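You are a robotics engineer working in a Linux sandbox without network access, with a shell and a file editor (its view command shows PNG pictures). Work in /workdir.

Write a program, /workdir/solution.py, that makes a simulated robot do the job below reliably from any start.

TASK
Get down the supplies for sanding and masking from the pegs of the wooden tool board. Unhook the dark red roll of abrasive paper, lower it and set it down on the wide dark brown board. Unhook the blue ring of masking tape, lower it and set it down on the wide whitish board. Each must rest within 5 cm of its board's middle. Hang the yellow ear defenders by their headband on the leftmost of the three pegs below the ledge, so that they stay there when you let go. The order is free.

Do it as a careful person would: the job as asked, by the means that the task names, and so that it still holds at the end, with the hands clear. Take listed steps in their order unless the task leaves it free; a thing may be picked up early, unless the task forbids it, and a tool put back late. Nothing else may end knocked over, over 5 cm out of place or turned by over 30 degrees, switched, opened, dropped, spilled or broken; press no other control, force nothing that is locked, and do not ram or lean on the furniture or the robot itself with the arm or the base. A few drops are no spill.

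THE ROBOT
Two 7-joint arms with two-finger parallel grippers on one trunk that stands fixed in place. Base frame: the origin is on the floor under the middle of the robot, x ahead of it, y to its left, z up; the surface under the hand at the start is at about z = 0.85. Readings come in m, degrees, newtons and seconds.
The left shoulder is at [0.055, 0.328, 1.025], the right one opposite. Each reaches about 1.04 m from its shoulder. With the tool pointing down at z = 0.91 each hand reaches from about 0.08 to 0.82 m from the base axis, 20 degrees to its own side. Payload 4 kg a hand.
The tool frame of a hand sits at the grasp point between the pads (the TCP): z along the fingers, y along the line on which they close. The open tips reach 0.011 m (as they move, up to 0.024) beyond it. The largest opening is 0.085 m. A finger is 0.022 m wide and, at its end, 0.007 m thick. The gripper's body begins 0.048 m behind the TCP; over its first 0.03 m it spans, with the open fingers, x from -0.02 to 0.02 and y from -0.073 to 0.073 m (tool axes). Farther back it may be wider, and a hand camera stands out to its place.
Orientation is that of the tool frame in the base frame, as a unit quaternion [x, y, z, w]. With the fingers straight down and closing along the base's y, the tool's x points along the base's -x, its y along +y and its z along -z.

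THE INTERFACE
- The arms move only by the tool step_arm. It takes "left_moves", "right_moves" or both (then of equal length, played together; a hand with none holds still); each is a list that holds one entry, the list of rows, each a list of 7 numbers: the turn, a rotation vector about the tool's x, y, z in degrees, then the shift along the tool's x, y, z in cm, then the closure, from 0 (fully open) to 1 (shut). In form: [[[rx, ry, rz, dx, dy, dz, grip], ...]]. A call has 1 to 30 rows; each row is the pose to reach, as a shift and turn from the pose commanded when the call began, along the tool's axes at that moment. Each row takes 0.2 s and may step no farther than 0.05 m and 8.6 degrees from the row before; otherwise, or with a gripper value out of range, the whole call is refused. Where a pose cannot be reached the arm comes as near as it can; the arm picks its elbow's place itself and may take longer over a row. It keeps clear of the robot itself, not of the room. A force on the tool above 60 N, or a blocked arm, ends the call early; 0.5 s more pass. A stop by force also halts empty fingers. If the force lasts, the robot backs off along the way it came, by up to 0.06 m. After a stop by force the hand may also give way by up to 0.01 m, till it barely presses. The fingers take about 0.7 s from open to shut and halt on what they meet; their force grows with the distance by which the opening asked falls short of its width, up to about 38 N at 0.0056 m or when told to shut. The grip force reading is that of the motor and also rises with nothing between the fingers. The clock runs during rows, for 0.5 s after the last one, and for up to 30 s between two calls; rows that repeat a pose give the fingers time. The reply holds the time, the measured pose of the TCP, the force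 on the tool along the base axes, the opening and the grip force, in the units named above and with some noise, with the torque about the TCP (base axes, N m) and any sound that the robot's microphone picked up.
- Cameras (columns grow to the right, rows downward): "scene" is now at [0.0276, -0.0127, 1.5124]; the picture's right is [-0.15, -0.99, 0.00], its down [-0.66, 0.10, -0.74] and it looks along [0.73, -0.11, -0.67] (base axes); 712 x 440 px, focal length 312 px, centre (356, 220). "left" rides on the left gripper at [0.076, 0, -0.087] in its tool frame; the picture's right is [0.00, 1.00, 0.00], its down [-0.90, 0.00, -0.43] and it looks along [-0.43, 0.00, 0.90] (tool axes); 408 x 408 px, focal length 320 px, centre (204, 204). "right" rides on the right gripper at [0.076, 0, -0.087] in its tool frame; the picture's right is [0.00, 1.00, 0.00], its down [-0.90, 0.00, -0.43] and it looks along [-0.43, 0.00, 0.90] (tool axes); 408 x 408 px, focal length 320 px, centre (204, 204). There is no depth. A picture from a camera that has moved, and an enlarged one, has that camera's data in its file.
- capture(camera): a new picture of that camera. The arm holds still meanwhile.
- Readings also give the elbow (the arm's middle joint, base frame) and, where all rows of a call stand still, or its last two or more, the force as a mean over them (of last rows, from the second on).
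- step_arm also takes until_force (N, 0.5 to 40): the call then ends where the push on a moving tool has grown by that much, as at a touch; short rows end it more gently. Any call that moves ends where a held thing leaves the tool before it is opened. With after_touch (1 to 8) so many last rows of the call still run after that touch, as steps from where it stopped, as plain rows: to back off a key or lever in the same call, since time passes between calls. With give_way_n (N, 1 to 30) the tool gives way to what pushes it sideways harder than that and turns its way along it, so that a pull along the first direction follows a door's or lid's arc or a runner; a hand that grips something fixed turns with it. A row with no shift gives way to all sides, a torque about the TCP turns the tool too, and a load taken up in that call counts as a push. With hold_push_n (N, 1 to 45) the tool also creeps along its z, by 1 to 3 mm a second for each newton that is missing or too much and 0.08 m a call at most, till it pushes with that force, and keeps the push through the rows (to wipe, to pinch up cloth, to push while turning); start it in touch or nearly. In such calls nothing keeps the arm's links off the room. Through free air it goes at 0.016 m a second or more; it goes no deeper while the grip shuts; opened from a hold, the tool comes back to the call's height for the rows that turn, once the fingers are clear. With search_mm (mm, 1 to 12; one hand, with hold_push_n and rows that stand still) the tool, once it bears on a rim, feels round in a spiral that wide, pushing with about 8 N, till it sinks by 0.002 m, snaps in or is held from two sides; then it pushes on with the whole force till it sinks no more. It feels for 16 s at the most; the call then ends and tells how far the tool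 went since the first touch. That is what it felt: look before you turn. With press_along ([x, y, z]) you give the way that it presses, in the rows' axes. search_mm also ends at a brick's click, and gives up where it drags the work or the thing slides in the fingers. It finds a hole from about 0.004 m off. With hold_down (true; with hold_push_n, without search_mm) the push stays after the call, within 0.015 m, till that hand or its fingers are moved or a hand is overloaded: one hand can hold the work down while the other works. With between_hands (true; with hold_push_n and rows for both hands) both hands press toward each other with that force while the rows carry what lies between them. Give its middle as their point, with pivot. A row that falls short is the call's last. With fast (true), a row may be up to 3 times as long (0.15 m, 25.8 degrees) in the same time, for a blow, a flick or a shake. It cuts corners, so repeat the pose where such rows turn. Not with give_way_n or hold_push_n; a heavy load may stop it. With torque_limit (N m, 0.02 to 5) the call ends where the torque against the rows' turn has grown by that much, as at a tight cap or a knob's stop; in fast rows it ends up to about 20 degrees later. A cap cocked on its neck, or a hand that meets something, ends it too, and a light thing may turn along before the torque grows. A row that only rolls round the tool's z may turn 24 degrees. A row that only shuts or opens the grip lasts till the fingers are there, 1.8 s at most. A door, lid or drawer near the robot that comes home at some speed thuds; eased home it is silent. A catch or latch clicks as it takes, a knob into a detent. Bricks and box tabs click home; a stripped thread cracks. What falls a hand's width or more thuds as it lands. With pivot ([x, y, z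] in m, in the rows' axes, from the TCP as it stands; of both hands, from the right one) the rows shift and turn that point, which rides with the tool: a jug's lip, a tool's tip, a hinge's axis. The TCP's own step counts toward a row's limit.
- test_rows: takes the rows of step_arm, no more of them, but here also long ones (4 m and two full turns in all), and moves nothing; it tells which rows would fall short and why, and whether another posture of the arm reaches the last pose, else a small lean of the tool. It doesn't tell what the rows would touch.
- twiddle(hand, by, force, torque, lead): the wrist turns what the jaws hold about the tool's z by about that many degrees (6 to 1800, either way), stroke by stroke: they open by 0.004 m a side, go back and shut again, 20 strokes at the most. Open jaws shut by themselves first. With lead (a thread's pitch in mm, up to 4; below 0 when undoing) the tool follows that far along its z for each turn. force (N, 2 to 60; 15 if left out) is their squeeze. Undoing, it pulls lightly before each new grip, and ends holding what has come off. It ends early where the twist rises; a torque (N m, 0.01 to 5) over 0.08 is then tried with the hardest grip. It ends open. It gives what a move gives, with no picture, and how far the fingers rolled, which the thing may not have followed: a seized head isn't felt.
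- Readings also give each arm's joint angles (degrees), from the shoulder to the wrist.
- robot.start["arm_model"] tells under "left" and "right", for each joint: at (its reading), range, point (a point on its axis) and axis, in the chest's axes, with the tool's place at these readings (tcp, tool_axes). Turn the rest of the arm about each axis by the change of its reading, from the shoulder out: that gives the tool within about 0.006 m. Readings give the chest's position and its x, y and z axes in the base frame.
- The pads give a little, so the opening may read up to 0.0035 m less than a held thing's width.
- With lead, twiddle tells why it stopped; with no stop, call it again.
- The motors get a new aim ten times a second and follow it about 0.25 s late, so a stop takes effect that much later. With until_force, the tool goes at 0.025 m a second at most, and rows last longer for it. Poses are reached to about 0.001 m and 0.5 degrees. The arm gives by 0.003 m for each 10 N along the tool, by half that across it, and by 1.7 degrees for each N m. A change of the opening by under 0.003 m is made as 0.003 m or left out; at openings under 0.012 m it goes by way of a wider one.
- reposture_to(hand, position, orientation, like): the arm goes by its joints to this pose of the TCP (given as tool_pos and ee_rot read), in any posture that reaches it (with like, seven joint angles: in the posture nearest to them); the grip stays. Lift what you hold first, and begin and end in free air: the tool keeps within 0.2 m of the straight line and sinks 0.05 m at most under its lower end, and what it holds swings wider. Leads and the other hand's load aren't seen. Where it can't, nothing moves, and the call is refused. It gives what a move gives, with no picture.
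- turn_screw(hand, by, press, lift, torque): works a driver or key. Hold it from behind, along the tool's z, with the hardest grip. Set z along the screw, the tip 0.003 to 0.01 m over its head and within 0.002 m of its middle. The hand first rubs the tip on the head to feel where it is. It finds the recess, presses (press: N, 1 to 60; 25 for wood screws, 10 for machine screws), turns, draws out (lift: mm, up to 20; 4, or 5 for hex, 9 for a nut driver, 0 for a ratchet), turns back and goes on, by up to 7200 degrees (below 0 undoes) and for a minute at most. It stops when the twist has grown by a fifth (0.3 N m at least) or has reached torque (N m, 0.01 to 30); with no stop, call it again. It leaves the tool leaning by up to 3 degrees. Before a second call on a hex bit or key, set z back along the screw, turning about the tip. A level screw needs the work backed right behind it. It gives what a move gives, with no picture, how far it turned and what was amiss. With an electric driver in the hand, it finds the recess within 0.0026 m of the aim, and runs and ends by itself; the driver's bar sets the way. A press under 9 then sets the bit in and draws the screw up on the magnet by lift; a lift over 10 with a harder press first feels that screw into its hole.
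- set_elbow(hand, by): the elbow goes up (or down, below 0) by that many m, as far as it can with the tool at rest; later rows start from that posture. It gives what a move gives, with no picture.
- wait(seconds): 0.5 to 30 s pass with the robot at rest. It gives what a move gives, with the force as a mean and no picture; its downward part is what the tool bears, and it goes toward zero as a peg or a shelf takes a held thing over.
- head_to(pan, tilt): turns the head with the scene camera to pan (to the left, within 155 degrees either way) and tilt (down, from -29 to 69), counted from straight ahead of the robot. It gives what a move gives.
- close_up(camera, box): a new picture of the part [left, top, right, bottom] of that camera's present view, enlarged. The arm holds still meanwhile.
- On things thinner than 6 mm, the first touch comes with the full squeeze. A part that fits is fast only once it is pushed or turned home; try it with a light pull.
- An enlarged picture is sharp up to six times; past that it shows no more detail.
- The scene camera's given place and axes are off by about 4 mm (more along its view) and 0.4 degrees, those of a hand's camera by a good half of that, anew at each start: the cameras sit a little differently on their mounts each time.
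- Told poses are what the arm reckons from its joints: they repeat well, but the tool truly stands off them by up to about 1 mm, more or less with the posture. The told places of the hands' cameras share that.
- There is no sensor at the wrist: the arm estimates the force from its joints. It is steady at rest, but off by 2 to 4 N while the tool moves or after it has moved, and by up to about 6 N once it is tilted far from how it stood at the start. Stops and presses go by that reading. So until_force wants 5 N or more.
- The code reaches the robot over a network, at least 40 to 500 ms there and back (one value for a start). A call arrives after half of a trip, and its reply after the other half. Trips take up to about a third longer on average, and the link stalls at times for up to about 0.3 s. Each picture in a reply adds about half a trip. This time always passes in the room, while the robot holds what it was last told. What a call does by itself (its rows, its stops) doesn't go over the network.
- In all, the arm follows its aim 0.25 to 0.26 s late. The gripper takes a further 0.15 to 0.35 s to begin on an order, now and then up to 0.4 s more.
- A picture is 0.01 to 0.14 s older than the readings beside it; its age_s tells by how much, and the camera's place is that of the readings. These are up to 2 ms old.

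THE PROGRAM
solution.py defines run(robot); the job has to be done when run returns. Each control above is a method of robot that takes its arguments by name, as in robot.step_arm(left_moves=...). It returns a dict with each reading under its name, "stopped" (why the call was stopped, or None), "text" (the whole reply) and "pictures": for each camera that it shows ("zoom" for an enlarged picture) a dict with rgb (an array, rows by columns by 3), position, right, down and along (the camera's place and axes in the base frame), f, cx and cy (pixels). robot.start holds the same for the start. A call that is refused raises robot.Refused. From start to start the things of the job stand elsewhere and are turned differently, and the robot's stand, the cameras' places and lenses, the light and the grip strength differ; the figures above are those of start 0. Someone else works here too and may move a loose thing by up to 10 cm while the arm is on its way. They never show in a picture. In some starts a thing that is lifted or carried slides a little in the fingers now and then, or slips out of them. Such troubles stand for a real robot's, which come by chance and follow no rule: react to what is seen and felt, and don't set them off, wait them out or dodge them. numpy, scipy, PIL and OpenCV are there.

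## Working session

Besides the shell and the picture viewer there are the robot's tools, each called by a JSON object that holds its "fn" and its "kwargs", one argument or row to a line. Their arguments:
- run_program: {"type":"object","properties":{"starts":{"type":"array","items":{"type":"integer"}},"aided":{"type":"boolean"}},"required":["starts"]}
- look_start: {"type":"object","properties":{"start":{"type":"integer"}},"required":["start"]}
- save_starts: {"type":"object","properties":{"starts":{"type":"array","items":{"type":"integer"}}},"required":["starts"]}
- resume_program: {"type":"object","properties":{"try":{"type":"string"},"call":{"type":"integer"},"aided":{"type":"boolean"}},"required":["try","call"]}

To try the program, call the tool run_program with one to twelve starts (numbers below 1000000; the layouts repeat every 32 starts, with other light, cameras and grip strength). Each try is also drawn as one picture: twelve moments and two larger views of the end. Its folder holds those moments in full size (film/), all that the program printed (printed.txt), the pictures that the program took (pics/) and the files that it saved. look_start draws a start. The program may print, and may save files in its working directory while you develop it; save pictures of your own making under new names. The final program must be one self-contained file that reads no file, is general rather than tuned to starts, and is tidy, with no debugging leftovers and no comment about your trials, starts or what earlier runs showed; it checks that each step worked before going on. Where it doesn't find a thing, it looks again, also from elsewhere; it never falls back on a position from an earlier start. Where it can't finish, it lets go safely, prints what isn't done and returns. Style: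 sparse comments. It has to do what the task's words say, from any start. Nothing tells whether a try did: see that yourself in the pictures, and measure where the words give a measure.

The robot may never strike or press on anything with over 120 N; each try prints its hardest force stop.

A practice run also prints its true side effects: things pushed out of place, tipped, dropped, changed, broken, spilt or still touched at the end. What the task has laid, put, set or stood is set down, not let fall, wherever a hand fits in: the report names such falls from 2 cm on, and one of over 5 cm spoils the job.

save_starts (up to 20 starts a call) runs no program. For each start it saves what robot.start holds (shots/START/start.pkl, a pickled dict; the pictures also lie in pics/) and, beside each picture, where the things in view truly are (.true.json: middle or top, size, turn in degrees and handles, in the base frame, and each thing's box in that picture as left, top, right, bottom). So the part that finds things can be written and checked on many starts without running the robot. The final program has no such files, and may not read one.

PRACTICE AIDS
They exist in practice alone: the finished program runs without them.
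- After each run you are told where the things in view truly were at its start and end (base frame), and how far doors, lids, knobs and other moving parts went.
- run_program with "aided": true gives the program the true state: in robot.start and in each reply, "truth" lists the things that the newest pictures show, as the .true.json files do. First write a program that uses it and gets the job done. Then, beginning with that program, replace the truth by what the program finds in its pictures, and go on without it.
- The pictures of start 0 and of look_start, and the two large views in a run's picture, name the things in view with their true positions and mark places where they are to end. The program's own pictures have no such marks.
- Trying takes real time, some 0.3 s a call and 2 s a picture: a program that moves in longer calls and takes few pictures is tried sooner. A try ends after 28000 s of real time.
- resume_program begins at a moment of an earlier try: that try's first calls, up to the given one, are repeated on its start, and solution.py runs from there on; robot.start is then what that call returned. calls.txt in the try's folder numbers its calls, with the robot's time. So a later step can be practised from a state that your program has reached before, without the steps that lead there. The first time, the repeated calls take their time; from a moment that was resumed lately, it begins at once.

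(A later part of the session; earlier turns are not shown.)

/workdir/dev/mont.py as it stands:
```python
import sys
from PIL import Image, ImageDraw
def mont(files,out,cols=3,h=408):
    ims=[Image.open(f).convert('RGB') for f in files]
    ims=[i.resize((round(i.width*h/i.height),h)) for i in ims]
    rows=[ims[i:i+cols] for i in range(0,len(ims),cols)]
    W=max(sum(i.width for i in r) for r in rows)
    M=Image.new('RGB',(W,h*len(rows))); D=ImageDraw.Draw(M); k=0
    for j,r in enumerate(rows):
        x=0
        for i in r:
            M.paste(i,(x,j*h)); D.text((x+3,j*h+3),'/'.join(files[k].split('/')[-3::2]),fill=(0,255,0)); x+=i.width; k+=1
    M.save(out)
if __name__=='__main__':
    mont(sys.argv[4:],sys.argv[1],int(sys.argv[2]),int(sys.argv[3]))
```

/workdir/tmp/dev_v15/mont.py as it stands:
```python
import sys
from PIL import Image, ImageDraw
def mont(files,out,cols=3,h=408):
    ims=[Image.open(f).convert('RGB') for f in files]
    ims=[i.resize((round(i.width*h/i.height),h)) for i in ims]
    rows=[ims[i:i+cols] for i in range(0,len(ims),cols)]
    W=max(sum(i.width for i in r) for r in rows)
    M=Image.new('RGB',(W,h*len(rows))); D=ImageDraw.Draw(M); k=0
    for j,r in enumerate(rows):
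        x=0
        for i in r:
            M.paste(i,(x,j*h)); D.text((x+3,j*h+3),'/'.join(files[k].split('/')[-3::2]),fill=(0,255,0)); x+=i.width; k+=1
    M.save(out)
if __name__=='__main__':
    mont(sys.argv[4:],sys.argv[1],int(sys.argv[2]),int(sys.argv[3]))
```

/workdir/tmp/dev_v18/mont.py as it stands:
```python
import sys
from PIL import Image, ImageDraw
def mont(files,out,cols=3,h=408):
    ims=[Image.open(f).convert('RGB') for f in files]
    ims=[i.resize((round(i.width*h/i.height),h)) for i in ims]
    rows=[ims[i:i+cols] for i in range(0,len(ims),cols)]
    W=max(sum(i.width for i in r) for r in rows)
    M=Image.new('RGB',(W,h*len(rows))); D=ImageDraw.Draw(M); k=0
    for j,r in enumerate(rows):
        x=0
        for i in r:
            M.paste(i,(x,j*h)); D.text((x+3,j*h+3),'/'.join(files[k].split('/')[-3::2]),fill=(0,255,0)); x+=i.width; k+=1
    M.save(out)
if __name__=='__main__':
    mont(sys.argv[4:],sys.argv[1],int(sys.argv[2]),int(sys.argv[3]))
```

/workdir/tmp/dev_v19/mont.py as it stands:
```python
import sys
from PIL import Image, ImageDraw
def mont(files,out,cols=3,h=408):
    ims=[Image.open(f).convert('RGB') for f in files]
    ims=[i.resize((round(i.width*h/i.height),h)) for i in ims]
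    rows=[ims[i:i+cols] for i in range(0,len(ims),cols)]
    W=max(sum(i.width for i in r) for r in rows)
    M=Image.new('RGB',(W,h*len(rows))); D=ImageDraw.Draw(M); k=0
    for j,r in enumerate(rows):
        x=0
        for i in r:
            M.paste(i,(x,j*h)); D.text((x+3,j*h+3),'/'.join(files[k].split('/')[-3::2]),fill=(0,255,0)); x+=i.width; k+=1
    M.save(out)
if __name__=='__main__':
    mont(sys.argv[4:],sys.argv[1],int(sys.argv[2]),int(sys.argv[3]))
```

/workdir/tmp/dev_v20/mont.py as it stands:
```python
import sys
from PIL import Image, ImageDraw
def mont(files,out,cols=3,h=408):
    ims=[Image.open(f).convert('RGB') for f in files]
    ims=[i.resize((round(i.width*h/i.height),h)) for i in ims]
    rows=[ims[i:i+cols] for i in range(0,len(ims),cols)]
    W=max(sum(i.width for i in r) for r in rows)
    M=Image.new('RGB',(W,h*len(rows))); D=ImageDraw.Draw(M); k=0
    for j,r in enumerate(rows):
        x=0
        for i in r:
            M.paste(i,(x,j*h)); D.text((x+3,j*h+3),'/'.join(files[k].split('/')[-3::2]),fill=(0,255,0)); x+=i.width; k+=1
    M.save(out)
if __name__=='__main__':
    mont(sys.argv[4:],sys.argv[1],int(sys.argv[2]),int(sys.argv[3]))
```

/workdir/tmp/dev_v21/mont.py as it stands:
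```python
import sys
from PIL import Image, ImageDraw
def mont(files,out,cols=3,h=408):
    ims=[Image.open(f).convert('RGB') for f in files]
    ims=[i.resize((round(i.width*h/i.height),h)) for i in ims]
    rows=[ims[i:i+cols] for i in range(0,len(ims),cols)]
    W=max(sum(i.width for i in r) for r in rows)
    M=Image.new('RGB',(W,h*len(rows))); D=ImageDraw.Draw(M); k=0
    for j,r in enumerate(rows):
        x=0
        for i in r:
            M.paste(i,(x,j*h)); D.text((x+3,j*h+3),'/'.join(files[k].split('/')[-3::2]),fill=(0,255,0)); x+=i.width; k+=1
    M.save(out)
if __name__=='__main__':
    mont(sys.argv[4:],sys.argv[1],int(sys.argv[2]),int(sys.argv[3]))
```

{"fn": "run_program", "kwargs": {
  "starts": [20,21,22,23,24,25,26,27,28,29,30,31],
  "aided": false
}}

```text
start 20: the program ran to its end; ended at 220 s after 102 calls; force stops 0; side effects: none; picture: runs/034_start20/film.png
truly, at the start (base frame, m): abrasive roll middle [0.92, -0.15, 1.207], turned -78.0 degrees; walnut board middle [0.529, -0.339, 0.861], turned 58.0 degrees; masking tape middle [0.922, 0.1, 1.194], turned -103.0 degrees; ash board middle [0.466, -0.045, 0.86], turned -42.0 degrees; ear defenders middle [0.417, 0.194, 0.891], turned -73.0 degrees; left peg top [0.96, 0.1, 1.229], turned -90.0 degrees; walnut offcut middle [0.33, 0.42, 0.862], turned -90.0 degrees; ash offcut middle [0.265, 0.39, 0.862], turned -60.0 degrees; walnut block middle [0.43, 0.48, 0.867], turned -96.0 degrees; left dowel middle [0.57, 0.3, 0.898], slid to 0.0 (shut 0.0, open 0.014); dowelled rail middle [0.57, 0.23, 0.87], turned -90.0 degrees; drill guard middle [0.602, 0.602, 1.189], turned to 0.0 degrees (shut 0.0, open 100.0); ash block middle [0.45, 0.62, 0.867], turned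 -82.0 degrees; oak rail middle [0.52, -0.6, 0.865], turned -97.0 degrees; drill feed lever middle [0.674, 0.522, 1.376], turned to -0.0 degrees (shut 0.0, open 100.0); felt polishing block middle [0.7, -0.22, 0.871], turned -57.0 degrees
truly, at the end (base frame, m): abrasive roll middle [0.532, -0.339, 0.89], turned -134.0 degrees; walnut board middle [0.529, -0.339, 0.861], turned 58.0 degrees; masking tape middle [0.467, -0.045, 0.882], turned -37.0 degrees; ash board middle [0.466, -0.045, 0.86], turned -42.0 degrees; ear defenders middle [0.943, 0.101, 1.142], turned -93.0 degrees; left peg top [0.96, 0.1, 1.229], turned -90.0 degrees; ash offcut middle [0.265, 0.39, 0.862], turned -60.0 degrees; walnut offcut middle [0.33, 0.42, 0.862], turned -90.0 degrees; walnut block middle [0.43, 0.48, 0.867], turned -96.0 degrees; drill guard middle [0.602, 0.602, 1.189], turned to 0.0 degrees (shut 0.0, open 100.0); ash block middle [0.45, 0.62, 0.867], turned -82.0 degrees; drill chuck middle [0.65, 0.6, 1.192], turned to 0.0 degrees (shut 0.0, open 360.0); drill quill middle [0.65, 0.6, 1.284], slid to -0.0 (shut 0.0, open 0.06); oak rail middle [0.52, -0.6, 0.865], turned -97.0 degrees
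truly, parts that move: left dowel slides from 0 (shut) to 14 (open) mm: 0 at the start, 0 to 0 on the way, 0 at the end; drill guard turns from 0 (shut) to 100 (open) degrees: 0 at the start, 0 to 0 on the way, 0 at the end; drill feed lever turns from 0 (shut) to 100 (open) degrees: -0 at the start, -0 to -0 on the way, -0 at the end; middle bench drawer slides from 0 (shut) to 360 (open) mm: 0 at the start, 0 to 0 on the way, 0 at the end; drill chuck turns from 0 (shut) to 360 (open) degrees: 0 at the start, 0 to 0 on the way, 0 at the end; drill quill slides from 0 (shut) to 60 (open) mm: -0 at the start, -0 to -0 on the way, -0 at the end; left bench drawer slides from 0 (shut) to 360 (open) mm: 0 at the start, 0 to 0 on the way, 0 at the end
All done.

start 21: the program ran to its end; ended at 298 s after 149 calls; force stops 0; side effects: none; picture: runs/034_start21/film.png
truly, at the start (base frame, m): abrasive roll middle [0.97, -0.1, 1.207], turned -78.0 degrees; walnut board middle [0.405, -0.275, 0.861], turned -146.0 degrees; masking tape middle [0.972, 0.15, 1.194], turned -103.0 degrees; ash board middle [0.6, -0.02, 0.86], turned -96.0 degrees; ear defenders middle [0.397, 0.142, 0.891], turned 26.0 degrees; left peg top [1.01, 0.15, 1.229], turned -90.0 degrees; ash offcut middle [0.315, 0.44, 0.862], turned -60.0 degrees; walnut offcut middle [0.38, 0.47, 0.862], turned -90.0 degrees; left dowel middle [0.62, 0.35, 0.898], slid to 0.0 (shut 0.0, open 0.014); walnut block middle [0.48, 0.53, 0.867], turned -96.0 degrees; right dowel middle [0.62, 0.21, 0.898], slid to 0.0 (shut 0.0, open 0.014); dowelled rail middle [0.62, 0.28, 0.87], turned -90.0 degrees; oak rail middle [0.57, -0.55, 0.865], turned -97.0 degrees; ash block middle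 [0.5, 0.67, 0.867], turned -82.0 degrees; glue brush middle [0.67, -0.53, 0.857], turned -90.0 degrees
truly, at the end (base frame, m): abrasive roll middle [0.406, -0.276, 0.89], turned -159.0 degrees; walnut board middle [0.405, -0.275, 0.861], turned -146.0 degrees; masking tape middle [0.602, -0.018, 0.882], turned -89.0 degrees; ash board middle [0.6, -0.02, 0.86], turned -96.0 degrees; ear defenders middle [0.991, 0.15, 1.143], turned -88.0 degrees; left peg top [1.01, 0.15, 1.229], turned -90.0 degrees; ash offcut middle [0.315, 0.44, 0.862], turned -60.0 degrees; walnut offcut middle [0.38, 0.47, 0.862], turned -90.0 degrees; walnut block middle [0.48, 0.53, 0.867], turned -96.0 degrees; drill guard middle [0.652, 0.652, 1.189], turned to 0.0 degrees (shut 0.0, open 100.0); oak rail middle [0.57, -0.55, 0.865], turned -97.0 degrees; ash block middle [0.5, 0.67, 0.867], turned -82.0 degrees
truly, parts that move: left dowel slides from 0 (shut) to 14 (open) mm: 0 at the start, 0 to 0 on the way, 0 at the end; right dowel slides from 0 (shut) to 14 (open) mm: 0 at the start, 0 to 0 on the way, 0 at the end; drill guard turns from 0 (shut) to 100 (open) degrees: 0 at the start, 0 to 0 on the way, 0 at the end; middle bench drawer slides from 0 (shut) to 360 (open) mm: 0 at the start, 0 to 0 on the way, 0 at the end
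ear defenders onto the leftmost peg: it slipped out of the fingers
ear defenders onto the leftmost peg: it slipped out of the fingers
All done.

start 22: the program ran to its end; ended at 251 s after 105 calls; force stops 0; side effects: none; picture: runs/034_start22/film.png
truly, at the start (base frame, m): abrasive roll middle [0.92, -0.25, 1.207], turned -78.0 degrees; walnut board middle [0.405, -0.463, 0.861], turned 167.0 degrees; masking tape middle [0.922, 0.0, 1.194], turned -103.0 degrees; ash board middle [0.475, -0.226, 0.86], turned -1.0 degrees; ear defenders middle [0.343, 0.039, 0.891], turned 144.0 degrees; left peg top [0.96, 0.0, 1.229], turned -90.0 degrees; walnut offcut middle [0.33, 0.32, 0.862], turned -90.0 degrees; walnut block middle [0.43, 0.38, 0.867], turned -96.0 degrees; ash offcut middle [0.265, 0.29, 0.862], turned -60.0 degrees; ash block middle [0.45, 0.52, 0.867], turned -82.0 degrees; left dowel middle [0.57, 0.2, 0.898], slid to 0.0 (shut 0.0, open 0.014); dowelled rail middle [0.57, 0.13, 0.87], turned -90.0 degrees; felt polishing block middle [0.7, -0.32, 0.871], turned -57.0 degrees; middle bench drawer middle [0.429, -0.375, 0.695], slid to 0.0 (shut 0.0, open 0.36); sanding block middle [0.68, -0.15, 0.865], turned -73.0 degrees
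truly, at the end (base frame, m): abrasive roll middle [0.404, -0.466, 0.89], turned 151.0 degrees; walnut board middle [0.405, -0.463, 0.861], turned 167.0 degrees; masking tape middle [0.479, -0.223, 0.882], turned 6.0 degrees; ash board middle [0.475, -0.226, 0.86], turned -1.0 degrees; ear defenders middle [0.94, 0.002, 1.143], turned -93.0 degrees; left peg top [0.96, 0.0, 1.229], turned -90.0 degrees; walnut offcut middle [0.33, 0.32, 0.862], turned -90.0 degrees; ash offcut middle [0.265, 0.29, 0.862], turned -60.0 degrees; walnut block middle [0.43, 0.38, 0.867], turned -96.0 degrees; ash block middle [0.45, 0.52, 0.867], turned -82.0 degrees
truly, parts that move: left dowel slides from 0 (shut) to 14 (open) mm: 0 at the start, 0 to 0 on the way, 0 at the end; middle bench drawer slides from 0 (shut) to 360 (open) mm: 0 at the start, 0 to 0 on the way, 0 at the end; right dowel slides from 0 (shut) to 14 (open) mm: 0 at the start, 0 to 0 on the way, 0 at the end; left bench drawer slides from 0 (shut) to 360 (open) mm: 0 at the start, 0 to 0 on the way, 0 at the end
All done.

start 23: the program ran to its end; ended at 247 s after 109 calls; force stops 0; side effects: none; picture: runs/034_start23/film.png
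truly, at the start (base frame, m): abrasive roll middle [0.97, -0.1, 1.207], turned -78.0 degrees; walnut board middle [0.474, -0.342, 0.861], turned 16.0 degrees; masking tape middle [0.972, 0.15, 1.194], turned -103.0 degrees; ash board middle [0.6, -0.02, 0.86], turned -96.0 degrees; ear defenders middle [0.422, -0.099, 0.891], turned -1.0 degrees; left peg top [1.01, 0.15, 1.229], turned -90.0 degrees; ash offcut middle [0.315, 0.44, 0.862], turned -60.0 degrees; walnut offcut middle [0.38, 0.47, 0.862], turned -90.0 degrees; left dowel middle [0.62, 0.35, 0.898], slid to 0.0 (shut 0.0, open 0.014); walnut block middle [0.48, 0.53, 0.867], turned -96.0 degrees; right dowel middle [0.62, 0.21, 0.898], slid to 0.0 (shut 0.0, open 0.014); dowelled rail middle [0.62, 0.28, 0.87], turned -90.0 degrees; oak rail middle [0.57, -0.55, 0.865], turned -97.0 degrees; glue brush middle [0.67, -0.53, 0.857], turned -90.0 degrees
truly, at the end (base frame, m): abrasive roll middle [0.477, -0.342, 0.89], turned -176.0 degrees; walnut board middle [0.474, -0.342, 0.861], turned 16.0 degrees; masking tape middle [0.602, -0.019, 0.882], turned -81.0 degrees; ash board middle [0.6, -0.02, 0.86], turned -96.0 degrees; ear defenders middle [0.989, 0.15, 1.144], turned -96.0 degrees; left peg top [1.01, 0.15, 1.229], turned -90.0 degrees; walnut block middle [0.48, 0.53, 0.867], turned -96.0 degrees; oak rail middle [0.57, -0.55, 0.865], turned -97.0 degrees
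truly, parts that move: left dowel slides from 0 (shut) to 14 (open) mm: 0 at the start, 0 to 0 on the way, 0 at the end; right dowel slides from 0 (shut) to 14 (open) mm: 0 at the start, 0 to 0 on the way, 0 at the end; middle bench drawer slides from 0 (shut) to 360 (open) mm: 0 at the start, 0 to 0 on the way, 0 at the end
All done.

start 24: the program ran to its end; ended at 212 s after 101 calls; force stops 0; side effects: none; picture: runs/034_start24/film.png
truly, at the start (base frame, m): abrasive roll middle [0.92, -0.25, 1.207], turned -78.0 degrees; walnut board middle [0.567, -0.443, 0.861], turned 84.0 degrees; masking tape middle [0.922, 0.0, 1.194], turned -103.0 degrees; ash board middle [0.53, -0.156, 0.86], turned -97.0 degrees; ear defenders middle [0.349, -0.219, 0.891], turned 175.0 degrees; left peg top [0.96, 0.0, 1.229], turned -90.0 degrees; walnut offcut middle [0.33, 0.32, 0.862], turned -90.0 degrees; walnut block middle [0.43, 0.38, 0.867], turned -96.0 degrees; drill guard middle [0.602, 0.502, 1.189], turned to 0.0 degrees (shut 0.0, open 100.0); ash offcut middle [0.265, 0.29, 0.862], turned -60.0 degrees; drill chuck middle [0.65, 0.5, 1.192], turned to 0.0 degrees (shut 0.0, open 360.0); ash block middle [0.45, 0.52, 0.867], turned -82.0 degrees; left dowel middle [0.57, 0.2, 0.898], slid to 0.0 (shut 0.0, open 0.014); drill quill middle [0.65, 0.5, 1.284], slid to -0.0 (shut 0.0, open 0.06); dowelled rail middle [0.57, 0.13, 0.87], turned -90.0 degrees; drill feed lever middle [0.674, 0.422, 1.376], turned to -0.0 degrees (shut 0.0, open 100.0)
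truly, at the end (base frame, m): abrasive roll middle [0.568, -0.443, 0.89], turned -109.0 degrees; walnut board middle [0.567, -0.443, 0.861], turned 84.0 degrees; masking tape middle [0.532, -0.156, 0.882], turned -90.0 degrees; ash board middle [0.53, -0.156, 0.86], turned -97.0 degrees; ear defenders middle [0.939, -0.001, 1.144], turned -85.0 degrees; left peg top [0.96, 0.0, 1.229], turned -90.0 degrees; drill guard middle [0.602, 0.502, 1.189], turned to 0.0 degrees (shut 0.0, open 100.0); walnut offcut middle [0.33, 0.32, 0.862], turned -90.0 degrees; ash offcut middle [0.265, 0.29, 0.862], turned -60.0 degrees; walnut block middle [0.43, 0.38, 0.867], turned -96.0 degrees; ash block middle [0.45, 0.52, 0.867], turned -82.0 degrees; drill chuck middle [0.65, 0.5, 1.192], turned to 0.0 degrees (shut 0.0, open 360.0); drill quill middle [0.65, 0.5, 1.284], slid to -0.0 (shut 0.0, open 0.06); drill feed lever middle [0.674, 0.422, 1.376], turned to -0.0 degrees (shut 0.0, open 100.0)
truly, parts that move: drill guard turns from 0 (shut) to 100 (open) degrees: 0 at the start, 0 to 0 on the way, 0 at the end; drill chuck turns from 0 (shut) to 360 (open) degrees: 0 at the start, 0 to 0 on the way, 0 at the end; left dowel slides from 0 (shut) to 14 (open) mm: 0 at the start, 0 to 0 on the way, 0 at the end; drill quill slides from 0 (shut) to 60 (open) mm: -0 at the start, -0 to -0 on the way, -0 at the end; drill feed lever turns from 0 (shut) to 100 (open) degrees: -0 at the start, -0 to -0 on the way, -0 at the end; middle bench drawer slides from 0 (shut) to 360 (open) mm: 0 at the start, 0 to 0 on the way, 0 at the end; right dowel slides from 0 (shut) to 14 (open) mm: 0 at the start, 0 to 0 on the way, 0 at the end
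All done.

start 25: the program ran to its end; ended at 322 s after 130 calls; force stops 0; side effects: none; picture: runs/034_start25/film.png
truly, at the start (base frame, m): abrasive roll middle [0.92, -0.25, 1.207], turned -78.0 degrees; walnut board middle [0.469, -0.477, 0.861], turned 175.0 degrees; masking tape middle [0.922, 0.0, 1.194], turned -103.0 degrees; ash board middle [0.55, -0.17, 0.86], turned -96.0 degrees; ear defenders middle [0.319, -0.238, 0.891], turned -105.0 degrees; left peg top [0.96, 0.0, 1.229], turned -90.0 degrees; walnut offcut middle [0.33, 0.32, 0.862], turned -90.0 degrees; walnut block middle [0.43, 0.38, 0.867], turned -96.0 degrees; ash offcut middle [0.265, 0.29, 0.862], turned -60.0 degrees; ash block middle [0.45, 0.52, 0.867], turned -82.0 degrees; left dowel middle [0.57, 0.2, 0.898], slid to 0.0 (shut 0.0, open 0.014); dowelled rail middle [0.57, 0.13, 0.87], turned -90.0 degrees; right dowel middle [0.57, 0.06, 0.898], slid to 0.0 (shut 0.0, open 0.014); felt polishing block middle [0.7, -0.32, 0.871], turned -57.0 degrees; middle bench drawer middle [0.429, -0.375, 0.695], slid to 0.0 (shut 0.0, open 0.36); sanding block middle [0.68, -0.15, 0.865], turned -73.0 degrees
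truly, at the end (base frame, m): abrasive roll middle [0.472, -0.48, 0.89], turned 163.0 degrees; walnut board middle [0.469, -0.477, 0.861], turned 175.0 degrees; masking tape middle [0.55, -0.171, 0.882], turned -86.0 degrees; ash board middle [0.55, -0.17, 0.86], turned -96.0 degrees; ear defenders middle [0.945, 0.0, 1.143], turned -83.0 degrees; left peg top [0.96, 0.0, 1.229], turned -90.0 degrees; walnut offcut middle [0.33, 0.32, 0.862], turned -90.0 degrees; ash offcut middle [0.265, 0.29, 0.862], turned -60.0 degrees; walnut block middle [0.43, 0.38, 0.867], turned -96.0 degrees; ash block middle [0.45, 0.52, 0.867], turned -82.0 degrees
truly, parts that move: left dowel slides from 0 (shut) to 14 (open) mm: 0 at the start, 0 to 0 on the way, 0 at the end; right dowel slides from 0 (shut) to 14 (open) mm: 0 at the start, 0 to 0 on the way, 0 at the end; middle bench drawer slides from 0 (shut) to 360 (open) mm: 0 at the start, 0 to 0 on the way, 0 at the end
ear defenders onto the leftmost peg: it is out of reach
All done.

start 26: the program ran to its end; ended at 202 s after 99 calls; force stops 0; side effects: none; picture: runs/034_start26/film.png
truly, at the start (base frame, m): abrasive roll middle [0.92, 0.05, 1.207], turned -78.0 degrees; walnut board middle [0.47, -0.114, 0.861], turned -5.0 degrees; masking tape middle [0.922, 0.3, 1.194], turned -103.0 degrees; ash board middle [0.414, 0.045, 0.86], turned 9.0 degrees; ear defenders middle [0.387, 0.248, 0.891], turned -118.0 degrees; left peg top [0.96, 0.3, 1.229], turned -90.0 degrees; right dowel middle [0.57, 0.36, 0.898], slid to 0.0 (shut 0.0, open 0.014); oak rail middle [0.52, -0.4, 0.865], turned -97.0 degrees; dowelled rail middle [0.57, 0.43, 0.87], turned -90.0 degrees; glue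 brush middle [0.62, -0.38, 0.857], turned -90.0 degrees; ash offcut middle [0.265, 0.59, 0.862], turned -60.0 degrees; wood shaving middle [0.49, -0.6, 0.852], turned -128.0 degrees; wooden mallet middle [0.7, 0.41, 0.88], turned -87.0 degrees; glue pot middle [0.7, -0.34, 0.873], turned -90.0 degrees; sanding block middle [0.68, 0.15, 0.865], turned -73.0 degrees; wood shaving middle [0.55, -0.64, 0.854], turned -146.0 degrees
truly, at the end (base frame, m): abrasive roll middle [0.471, -0.111, 0.89], turned -17.0 degrees; walnut board middle [0.47, -0.114, 0.861], turned -5.0 degrees; masking tape middle [0.415, 0.041, 0.882], turned -162.0 degrees; ash board middle [0.414, 0.045, 0.86], turned 9.0 degrees; ear defenders middle [0.938, 0.3, 1.144], turned -92.0 degrees; left peg top [0.96, 0.3, 1.229], turned -90.0 degrees; ash offcut middle [0.265, 0.59, 0.862], turned -60.0 degrees; walnut offcut middle [0.33, 0.62, 0.862], turned -90.0 degrees; oak rail middle [0.52, -0.4, 0.865], turned -97.0 degrees; walnut block middle [0.43, 0.68, 0.867], turned -96.0 degrees; wood shaving middle [0.49, -0.6, 0.852], turned -128.0 degrees; dowelled rail middle [0.57, 0.43, 0.87], turned -90.0 degrees
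truly, parts that move: right dowel slides from 0 (shut) to 14 (open) mm: 0 at the start, 0 to 0 on the way, 0 at the end; middle bench drawer slides from 0 (shut) to 360 (open) mm: 0 at the start, 0 to 0 on the way, 0 at the end; left bench drawer slides from 0 (shut) to 360 (open) mm: 0 at the start, 0 to 0 on the way, 0 at the end
All done.

start 27: the program ran to its end; ended at 211 s after 109 calls; force stops 0; side effects: none; picture: runs/034_start27/film.png
truly, at the start (base frame, m): abrasive roll middle [0.97, -0.1, 1.207], turned -78.0 degrees; walnut board middle [0.42, -0.285, 0.861], turned -126.0 degrees; masking tape middle [0.972, 0.15, 1.194], turned -103.0 degrees; ash board middle [0.551, -0.004, 0.86], turned 98.0 degrees; ear defenders middle [0.348, 0.148, 0.891], turned 2.0 degrees; left peg top [1.01, 0.15, 1.229], turned -90.0 degrees; ash offcut middle [0.315, 0.44, 0.862], turned -60.0 degrees; walnut offcut middle [0.38, 0.47, 0.862], turned -90.0 degrees; left dowel middle [0.62, 0.35, 0.898], slid to 0.0 (shut 0.0, open 0.014); walnut block middle [0.48, 0.53, 0.867], turned -96.0 degrees; right dowel middle [0.62, 0.21, 0.898], slid to 0.0 (shut 0.0, open 0.014); dowelled rail middle [0.62, 0.28, 0.87], turned -90.0 degrees; oak rail middle [0.57, -0.55, 0.865], turned -97.0 degrees; drill guard middle [0.652, 0.652, 1.189], turned to 0.0 degrees (shut 0.0, open 100.0); ash block middle [0.5, 0.67, 0.867], turned -82.0 degrees; left bench drawer middle [0.479, 0.365, 0.695], slid to 0.0 (shut 0.0, open 0.36)
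truly, at the end (base frame, m): abrasive roll middle [0.424, -0.286, 0.89], turned -137.0 degrees; walnut board middle [0.42, -0.285, 0.861], turned -126.0 degrees; masking tape middle [0.554, -0.001, 0.882], turned -76.0 degrees; ash board middle [0.551, -0.004, 0.86], turned 98.0 degrees; ear defenders middle [0.987, 0.15, 1.143], turned -87.0 degrees; left peg top [1.01, 0.15, 1.229], turned -90.0 degrees; ash offcut middle [0.315, 0.44, 0.862], turned -60.0 degrees; walnut offcut middle [0.38, 0.47, 0.862], turned -90.0 degrees; walnut block middle [0.48, 0.53, 0.867], turned -96.0 degrees; drill guard middle [0.652, 0.652, 1.189], turned to 0.0 degrees (shut 0.0, open 100.0); drill stop button middle [0.634, 0.634, 1.325], slid to -0.0 (shut 0.0, open 0.004); oak rail middle [0.57, -0.55, 0.865], turned -97.0 degrees; ash block middle [0.5, 0.67, 0.867], turned -82.0 degrees
truly, parts that move: left dowel slides from 0 (shut) to 14 (open) mm: 0 at the start, 0 to 0 on the way, 0 at the end; right dowel slides from 0 (shut) to 14 (open) mm: 0 at the start, 0 to 0 on the way, 0 at the end; drill guard turns from 0 (shut) to 100 (open) degrees: 0 at the start, 0 to 0 on the way, 0 at the end; left bench drawer slides from 0 (shut) to 360 (open) mm: 0 at the start, 0 to 0 on the way, 0 at the end; drill stop button slides from 0 (shut) to 4 (open) mm: -0 at the start, -0 to -0 on the way, -0 at the end; drill chuck turns from 0 (shut) to 360 (open) degrees: 0 at the start, 0 to 0 on the way, 0 at the end; drill feed lever turns from 0 (shut) to 100 (open) degrees: -0 at the start, -0 to -0 on the way, -0 at the end; middle bench drawer slides from 0 (shut) to 360 (open) mm: 0 at the start, 0 to 0 on the way, 0 at the end
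All done.

start 28: the program ran to its end; ended at 190 s after 101 calls; force stops 0; side effects: none; picture: runs/034_start28/film.png
truly, at the start (base frame, m): abrasive roll middle [0.92, -0.05, 1.207], turned -78.0 degrees; walnut board middle [0.381, -0.254, 0.861], turned 97.0 degrees; masking tape middle [0.922, 0.2, 1.194], turned -103.0 degrees; ash board middle [0.524, 0.007, 0.86], turned -92.0 degrees; ear defenders middle [0.405, 0.285, 0.891], turned -168.0 degrees; left peg top [0.96, 0.2, 1.229], turned -90.0 degrees; left dowel middle [0.57, 0.4, 0.898], slid to 0.0 (shut 0.0, open 0.014); right dowel middle [0.57, 0.26, 0.898], slid to 0.0 (shut 0.0, open 0.014); dowelled rail middle [0.57, 0.33, 0.87], turned -90.0 degrees; ash offcut middle [0.265, 0.49, 0.862], turned -60.0 degrees; walnut offcut middle [0.33, 0.52, 0.862], turned -90.0 degrees; oak rail middle [0.52, -0.5, 0.865], turned -97.0 degrees; walnut block middle [0.43, 0.58, 0.867], turned -96.0 degrees; glue brush middle [0.62, -0.48, 0.857], turned -90.0 degrees; wooden mallet middle [0.7, 0.31, 0.88], turned -87.0 degrees; glue pot middle [0.7, -0.44, 0.873], turned -90.0 degrees
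truly, at the end (base frame, m): abrasive roll middle [0.386, -0.249, 0.89], turned -95.0 degrees; walnut board middle [0.381, -0.254, 0.861], turned 97.0 degrees; masking tape middle [0.527, 0.012, 0.882], turned -84.0 degrees; ash board middle [0.524, 0.007, 0.86], turned -92.0 degrees; ear defenders middle [0.945, 0.201, 1.143], turned -97.0 degrees; left peg top [0.96, 0.2, 1.229], turned -90.0 degrees; ash offcut middle [0.265, 0.49, 0.862], turned -60.0 degrees; walnut offcut middle [0.33, 0.52, 0.862], turned -90.0 degrees; walnut block middle [0.43, 0.58, 0.867], turned -96.0 degrees; oak rail middle [0.52, -0.5, 0.865], turned -97.0 degrees; left dowel middle [0.57, 0.4, 0.898], slid to 0.0 (shut 0.0, open 0.014); dowelled rail middle [0.57, 0.33, 0.87], turned -90.0 degrees
truly, parts that move: left dowel slides from 0 (shut) to 14 (open) mm: 0 at the start, 0 to 0 on the way, 0 at the end; right dowel slides from 0 (shut) to 14 (open) mm: 0 at the start, 0 to 0 on the way, 0 at the end
All done.

start 29: the program ran to its end; ended at 264 s after 102 calls; force stops 0; side effects: none; picture: runs/034_start29/film.png
truly, at the start (base frame, m): abrasive roll middle [0.92, -0.25, 1.207], turned -78.0 degrees; walnut board middle [0.426, -0.417, 0.861], turned 6.0 degrees; masking tape middle [0.922, 0.0, 1.194], turned -103.0 degrees; ash board middle [0.498, -0.206, 0.86], turned -92.0 degrees; ear defenders middle [0.352, 0.118, 0.891], turned 70.0 degrees; left peg top [0.96, 0.0, 1.229], turned -90.0 degrees; walnut offcut middle [0.33, 0.32, 0.862], turned -90.0 degrees; walnut block middle [0.43, 0.38, 0.867], turned -96.0 degrees; drill guard middle [0.602, 0.502, 1.189], turned to 0.0 degrees (shut 0.0, open 100.0); ash offcut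 middle [0.265, 0.29, 0.862], turned -60.0 degrees; drill chuck middle [0.65, 0.5, 1.192], turned to 0.0 degrees (shut 0.0, open 360.0); ash block middle [0.45, 0.52, 0.867], turned -82.0 degrees; left dowel middle [0.57, 0.2, 0.898], slid to 0.0 (shut 0.0, open 0.014); drill quill middle [0.65, 0.5, 1.284], slid to -0.0 (shut 0.0, open 0.06); dowelled rail middle [0.57, 0.13, 0.87], turned -90.0 degrees; drill feed lever middle [0.674, 0.422, 1.376], turned to -0.0 degrees (shut 0.0, open 100.0)
truly, at the end (base frame, m): abrasive roll middle [0.427, -0.42, 0.89], turned 174.0 degrees; walnut board middle [0.426, -0.417, 0.861], turned 6.0 degrees; masking tape middle [0.499, -0.207, 0.882], turned -85.0 degrees; ash board middle [0.498, -0.206, 0.86], turned -92.0 degrees; ear defenders middle [0.938, 0.0, 1.143], turned -83.0 degrees; left peg top [0.96, 0.0, 1.229], turned -90.0 degrees; drill guard middle [0.602, 0.502, 1.189], turned to 0.0 degrees (shut 0.0, open 100.0); walnut offcut middle [0.33, 0.32, 0.862], turned -90.0 degrees; drill stop button middle [0.584, 0.484, 1.325], slid to -0.0 (shut 0.0, open 0.004); ash offcut middle [0.265, 0.29, 0.862], turned -60.0 degrees; walnut block middle [0.43, 0.38, 0.867], turned -96.0 degrees; ash block middle [0.45, 0.52, 0.867], turned -82.0 degrees; drill chuck middle [0.65, 0.5, 1.192], turned to 0.0 degrees (shut 0.0, open 360.0); drill quill middle [0.65, 0.5, 1.284], slid to -0.0 (shut 0.0, open 0.06); drill feed lever middle [0.674, 0.422, 1.376], turned to -0.0 degrees (shut 0.0, open 100.0)
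truly, parts that move: drill guard turns from 0 (shut) to 100 (open) degrees: 0 at the start, 0 to 0 on the way, 0 at the end; drill chuck turns from 0 (shut) to 360 (open) degrees: 0 at the start, 0 to 0 on the way, 0 at the end; left dowel slides from 0 (shut) to 14 (open) mm: 0 at the start, 0 to 0 on the way, 0 at the end; drill quill slides from 0 (shut) to 60 (open) mm: -0 at the start, -0 to -0 on the way, -0 at the end; drill feed lever turns from 0 (shut) to 100 (open) degrees: -0 at the start, -0 to -0 on the way, -0 at the end; middle bench drawer slides from 0 (shut) to 360 (open) mm: 0 at the start, 0 to 0 on the way, 0 at the end; drill stop button slides from 0 (shut) to 4 (open) mm: -0 at the start, -0 to -0 on the way, -0 at the end; right dowel slides from 0 (shut) to 14 (open) mm: 0 at the start, 0 to 0 on the way, 0 at the end
All done.

start 30: the program ran to its end; ended at 205 s after 101 calls; force stops 0; side effects: none; picture: runs/034_start30/film.png
truly, at the start (base frame, m): abrasive roll middle [0.92, -0.35, 1.207], turned -78.0 degrees; walnut board middle [0.406, -0.481, 0.861], turned -89.0 degrees; masking tape middle [0.922, -0.1, 1.194], turned -103.0 degrees; ash board middle [0.55, -0.27, 0.86], turned -96.0 degrees; ear defenders middle [0.311, -0.016, 0.891], turned -10.0 degrees; left peg top [0.96, -0.1, 1.229], turned -90.0 degrees; walnut block middle [0.43, 0.28, 0.867], turned -96.0 degrees; ash block middle [0.45, 0.42, 0.867], turned -82.0 degrees; walnut offcut middle [0.33, 0.22, 0.862], turned -90.0 degrees; ash offcut middle [0.265, 0.19, 0.862], turned -60.0 degrees; left dowel middle [0.57, 0.1, 0.898], slid to 0.0 (shut 0.0, open 0.014); sanding block middle [0.68, -0.25, 0.865], turned -73.0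 degrees; right dowel middle [0.57, -0.04, 0.898], slid to 0.0 (shut 0.0, open 0.014); felt polishing block middle [0.7, -0.42, 0.871], turned -57.0 degrees; dowelled rail middle [0.57, 0.03, 0.87], turned -90.0 degrees
truly, at the end (base frame, m): abrasive roll middle [0.409, -0.478, 0.89], turned -98.0 degrees; walnut board middle [0.406, -0.481, 0.861], turned -89.0 degrees; masking tape middle [0.55, -0.27, 0.882], turned -81.0 degrees; ash board middle [0.55, -0.27, 0.86], turned -96.0 degrees; ear defenders middle [0.936, -0.101, 1.144], turned -92.0 degrees; left peg top [0.96, -0.1, 1.229], turned -90.0 degrees; ash block middle [0.45, 0.42, 0.867], turned -82.0 degrees; walnut block middle [0.43, 0.28, 0.867], turned -96.0 degrees; walnut offcut middle [0.33, 0.22, 0.862], turned -90.0 degrees; ash offcut middle [0.265, 0.19, 0.862], turned -60.0 degrees
truly, parts that move: left dowel slides from 0 (shut) to 14 (open) mm: 0 at the start, 0 to 0 on the way, 0 at the end; right dowel slides from 0 (shut) to 14 (open) mm: 0 at the start, 0 to 0 on the way, 0 at the end; middle bench drawer slides from 0 (shut) to 360 (open) mm: 0 at the start, 0 to 0 on the way, 0 at the end; left bench drawer slides from 0 (shut) to 360 (open) mm: 0 at the start, 0 to 0 on the way, 0 at the end
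All done.

start 31: the program ran to its end; ended at 204 s after 101 calls; force stops 0; side effects: none; picture: runs/034_start31/film.png
truly, at the start (base frame, m): abrasive roll middle [0.92, -0.25, 1.207], turned -78.0 degrees; walnut board middle [0.489, -0.443, 0.861], turned -100.0 degrees; masking tape middle [0.922, 0.0, 1.194], turned -103.0 degrees; ash board middle [0.55, -0.17, 0.86], turned -96.0 degrees; ear defenders middle [0.358, -0.07, 0.891], turned -115.0 degrees; left peg top [0.96, 0.0, 1.229], turned -90.0 degrees; walnut offcut middle [0.33, 0.32, 0.862], turned -90.0 degrees; walnut block middle [0.43, 0.38, 0.867], turned -96.0 degrees; drill guard middle [0.602, 0.502, 1.189], turned to 0.0 degrees (shut 0.0, open 100.0); ash offcut middle [0.265, 0.29, 0.862], turned -60.0 degrees; drill chuck middle [0.65, 0.5, 1.192], turned to 0.0 degrees (shut 0.0, open 360.0); ash block middle [0.45, 0.52, 0.867], turned -82.0 degrees; left dowel middle [0.57, 0.2, 0.898], slid to 0.0 (shut 0.0, open 0.014); dowelled rail middle [0.57, 0.13, 0.87], turned -90.0 degrees; felt polishing block middle [0.7, -0.32, 0.871], turned -57.0 degrees; middle bench drawer middle [0.429, -0.375, 0.695], slid to 0.0 (shut 0.0, open 0.36)
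truly, at the end (base frame, m): abrasive roll middle [0.492, -0.445, 0.89], turned -110.0 degrees; walnut board middle [0.489, -0.443, 0.861], turned -100.0 degrees; masking tape middle [0.552, -0.17, 0.882], turned -81.0 degrees; ash board middle [0.55, -0.17, 0.86], turned -96.0 degrees; ear defenders middle [0.936, -0.001, 1.144], turned -87.0 degrees; left peg top [0.96, 0.0, 1.229], turned -90.0 degrees; drill guard middle [0.602, 0.502, 1.189], turned to 0.0 degrees (shut 0.0, open 100.0); walnut offcut middle [0.33, 0.32, 0.862], turned -90.0 degrees; ash offcut middle [0.265, 0.29, 0.862], turned -60.0 degrees; walnut block middle [0.43, 0.38, 0.867], turned -96.0 degrees; ash block middle [0.45, 0.52, 0.867], turned -82.0 degrees; drill chuck middle [0.65, 0.5, 1.192], turned to 0.0 degrees (shut 0.0, open 360.0)
truly, parts that move: drill guard turns from 0 (shut) to 100 (open) degrees: 0 at the start, 0 to 0 on the way, 0 at the end; drill chuck turns from 0 (shut) to 360 (open) degrees: 0 at the start, 0 to 0 on the way, 0 at the end; left dowel slides from 0 (shut) to 14 (open) mm: 0 at the start, 0 to 0 on the way, 0 at the end; middle bench drawer slides from 0 (shut) to 360 (open) mm: 0 at the start, 0 to 0 on the way, 0 at the end
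All done.
```

View /workdir/runs/034_start21/film.png

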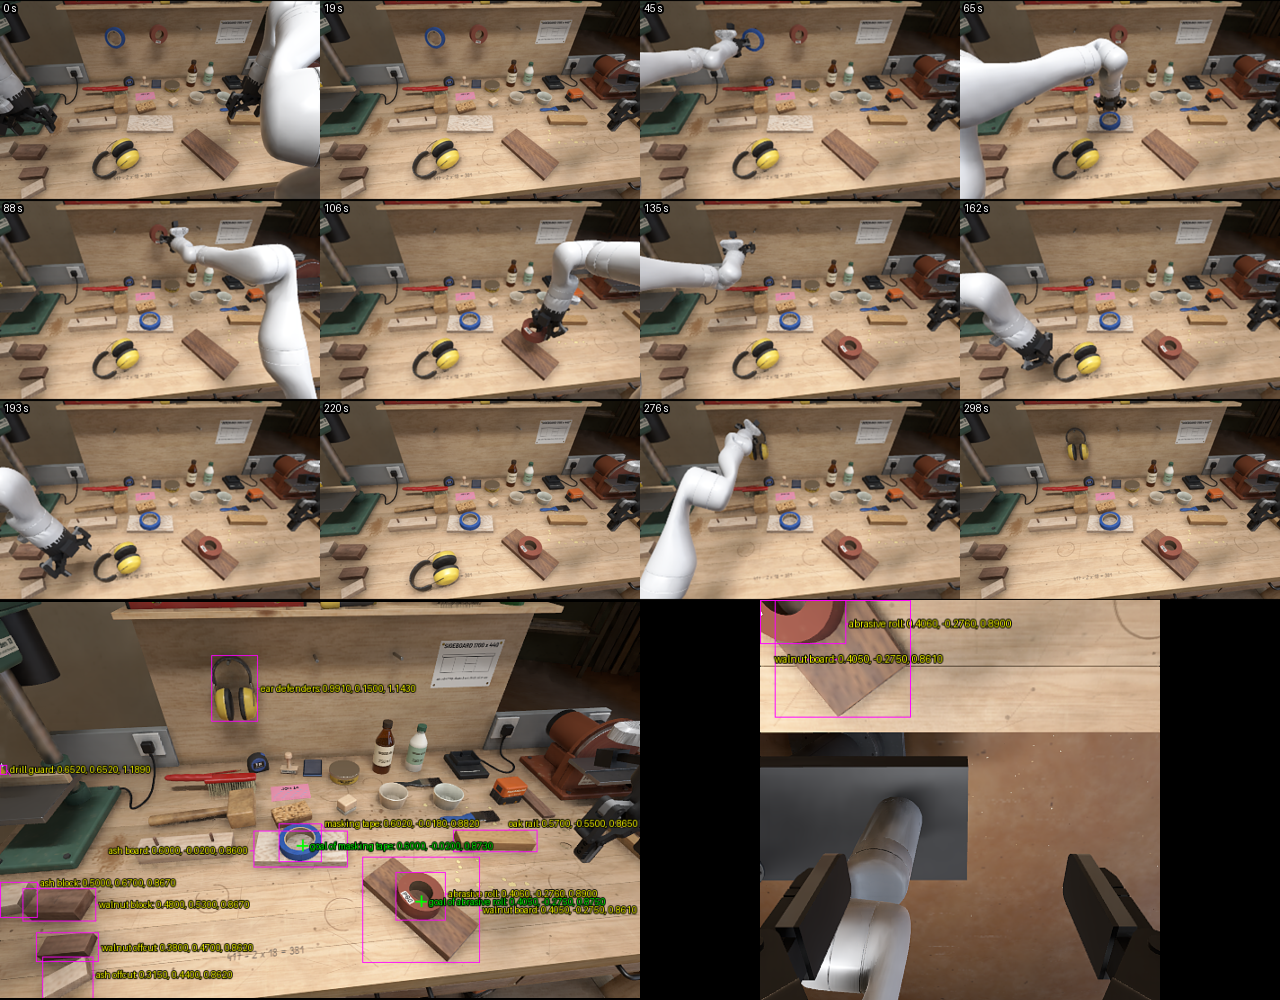

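View /workdir/runs/034_start25/film.png

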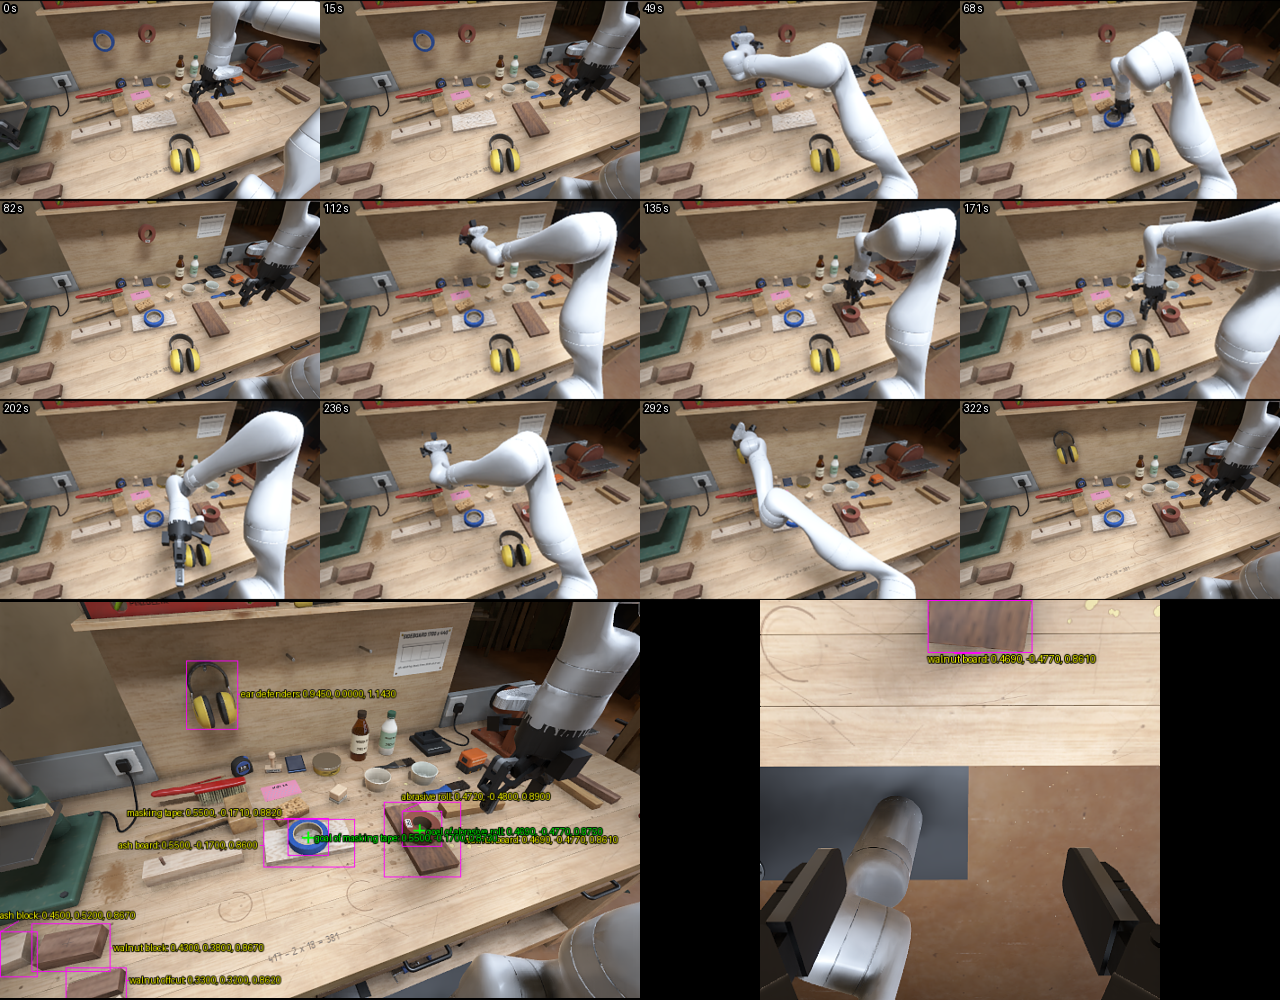

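```bash
cd /workdir && cp solution.py tmp/final_v22.py && ls runs/034_start21 runs/034_start21/pics && cut -c1-170 runs/034_start21/calls.txt | sed -n 55,150p
```

```text
runs/034_start21:
calls.txt
film
film.png
pics
printed.txt
solution.py

runs/034_start21/pics:
000_left.json
000_left.png
000_right.json
000_right.png
000_scene.json
000_scene.png
005_scene.json
005_scene.png
006_zoom.json
006_zoom.png
007_zoom.json
007_zoom.png
008_zoom.json
008_zoom.png
009_zoom.json
009_zoom.png
013_left.json
013_left.png
017_left.json
017_left.png
019_left.json
019_left.png
031_left.json
031_left.png
033_left.json
033_left.png
042_left.json
042_left.png
045_scene.json
045_scene.png
046_zoom.json
046_zoom.png
049_right.json
049_right.png
052_right.json
052_right.png
054_right.json
054_right.png
066_right.json
066_right.png
068_right.json
068_right.png
077_right.json
077_right.png
079_scene.json
079_scene.png
080_zoom.json
080_zoom.png
084_left.json
084_left.png
086_left.json
086_left.png
090_left.json
090_left.png
093_left.json
093_left.png
095_left.json
095_left.png
108_scene.json
108_scene.png
109_zoom.json
109_zoom.png
113_left.json
113_left.png
115_left.json
115_left.png
119_left.json
119_left.png
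122_left.json
122_left.png
124_left.json
124_left.png
136_scene.json
136_scene.png
137_zoom.json
137_zoom.png
140_left.json
140_left.png
143_left.json
143_left.png
146_left.json
146_left.png
149_left.json
149_left.png
152_left.json
152_left.png
157_left.json
157_left.png
161_left.json
161_left.png
163_left.json
163_left.png
174_left.json
174_left.png
177_scene.json
177_scene.png
178_zoom.json
178_zoom.png
179_zoom.json
179_zoom.png
180_zoom.json
180_zoom.png
55 111.7 s step_arm
56 113.5 s step_arm
57 115.6 s step_arm
58 117.2 s step_arm
59 119.0 s step_arm
60 119.0 s capture
61 124.9 s reposture_to
62 124.9 s capture
63 125.0 s close_up
64 127.6 s step_arm
65 135.4 s reposture_to
66 135.4 s capture
67 137.2 s step_arm
68 137.3 s capture
69 138.5 s step_arm
70 145.3 s reposture_to
71 145.4 s capture
72 147.6 s step_arm
73 149.0 s step_arm
74 149.0 s capture
75 151.1 s step_arm
76 151.1 s capture
77 153.4 s step_arm
78 155.8 s step_arm
79 157.4 s step_arm
80 159.0 s step_arm
81 160.7 s step_arm
82 162.1 s step_arm
83 164.1 s step_arm
84 166.6 s wait
85 172.6 s reposture_to
86 172.6 s capture
87 172.7 s close_up
88 175.2 s step_arm
89 182.9 s reposture_to
90 182.9 s capture
91 184.8 s step_arm
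92 184.8 s capture
93 186.2 s step_arm
94 192.7 s reposture_to
95 192.8 s capture
96 195.2 s step_arm
97 196.5 s step_arm
98 196.6 s capture
99 198.6 s step_arm
100 198.6 s capture
101 200.7 s step_arm
102 203.3 s step_arm
103 205.0 s step_arm
104 206.9 s step_arm
105 208.4 s step_arm
106 209.6 s step_arm
107 211.7 s step_arm
108 214.3 s wait
109 219.9 s reposture_to
110 219.9 s capture
111 220.0 s close_up
112 222.6 s step_arm
113 230.4 s reposture_to
114 230.4 s capture
115 232.4 s step_arm
116 232.5 s capture
117 233.8 s step_arm
118 240.5 s reposture_to
119 240.6 s capture
120 242.8 s step_arm
121 244.1 s step_arm
122 244.2 s capture
123 245.9 s step_arm
124 246.0 s capture
125 248.0 s step_arm
126 250.3 s step_arm
127 252.1 s step_arm
128 255.2 s step_arm
129 255.3 s capture
130 262.0 s step_arm
131 264.4 s step_arm
132 264.4 s capture
133 266.1 s step_arm
134 266.2 s capture
135 267.3 s step_arm
136 271.2 s step_arm
137 272.2 s step_arm
138 274.6 s step_arm
139 276.4 s step_arm
140 278.5 s step_arm
141 280.3 s step_arm
142 283.4 s reposture_to
143 285.5 s step_arm
144 285.6 s capture
145 293.7 s reposture_to
146 293.8 s capture
147 295.7 s close_up
148 297.8 s close_up
149 297.9 s close_up
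```

```bash
cd /workdir && ls runs/034_start25/pics | grep png | tr '\n' ' '; echo; sed -n 60,112p runs/034_start25/calls.txt | tr '\n' ';'; echo; cd runs/034_start25/pics && python3 /workdir/dev/mont.py /workdir/tmp/m25.png 5 300 $(ls *.png | awk -F_ '$1>=78' | grep -v zoom | head -20)
```

```text
000_left.png 000_right.png 000_scene.png 005_scene.png 006_zoom.png 007_zoom.png 008_zoom.png 009_zoom.png 012_right.png 015_right.png 018_right.png 030_right.png 032_right.png 042_right.png 045_scene.png 046_zoom.png 049_right.png 052_right.png 055_right.png 067_right.png 069_right.png 078_right.png 081_scene.png 082_zoom.png 086_right.png 088_right.png 092_right.png 095_right.png 098_right.png 100_right.png 103_right.png 105_right.png 108_right.png 110_right.png 115_scene.png 116_zoom.png 119_right.png 122_right.png 126_right.png 129_right.png 131_right.png 137_right.png 141_right.png 143_right.png 155_right.png 158_scene.png 159_zoom.png 160_zoom.png 161_zoom.png 
60 139.4 s capture;61 146.0 s reposture_to;62 146.5 s capture;63 147.2 s close_up;64 150.0 s step_arm;65 158.2 s reposture_to;66 158.7 s capture;67 161.0 s step_arm;68 161.4 s capture;69 163.1 s step_arm;70 170.9 s reposture_to;71 171.4 s capture;72 174.3 s step_arm;73 176.1 s step_arm;74 176.4 s capture;75 180.5 s step_arm;76 181.1 s capture;77 185.8 s reposture_to;78 186.3 s capture;79 190.3 s reposture_to;80 190.7 s capture;81 195.0 s reposture_to;82 195.4 s capture;83 202.2 s reposture_to;84 202.6 s capture;85 206.3 s reposture_to;86 206.7 s capture;87 210.6 s step_arm;88 213.5 s wait;89 223.5 s reposture_to;90 223.9 s capture;91 224.5 s close_up;92 227.3 s step_arm;93 235.5 s reposture_to;94 236.0 s capture;95 238.4 s step_arm;96 238.8 s capture;97 240.6 s step_arm;98 248.5 s reposture_to;99 248.9 s capture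;100 251.7 s step_arm;101 253.5 s step_arm;102 253.9 s capture;103 256.2 s step_arm;104 256.6 s capture;105 259.3 s step_arm;106 262.0 s step_arm;107 264.1 s step_arm;108 267.4 s step_arm;109 267.8 s capture;110 270.6 s step_arm;111 277.3 s step_arm;112 277.7 s capture;
```

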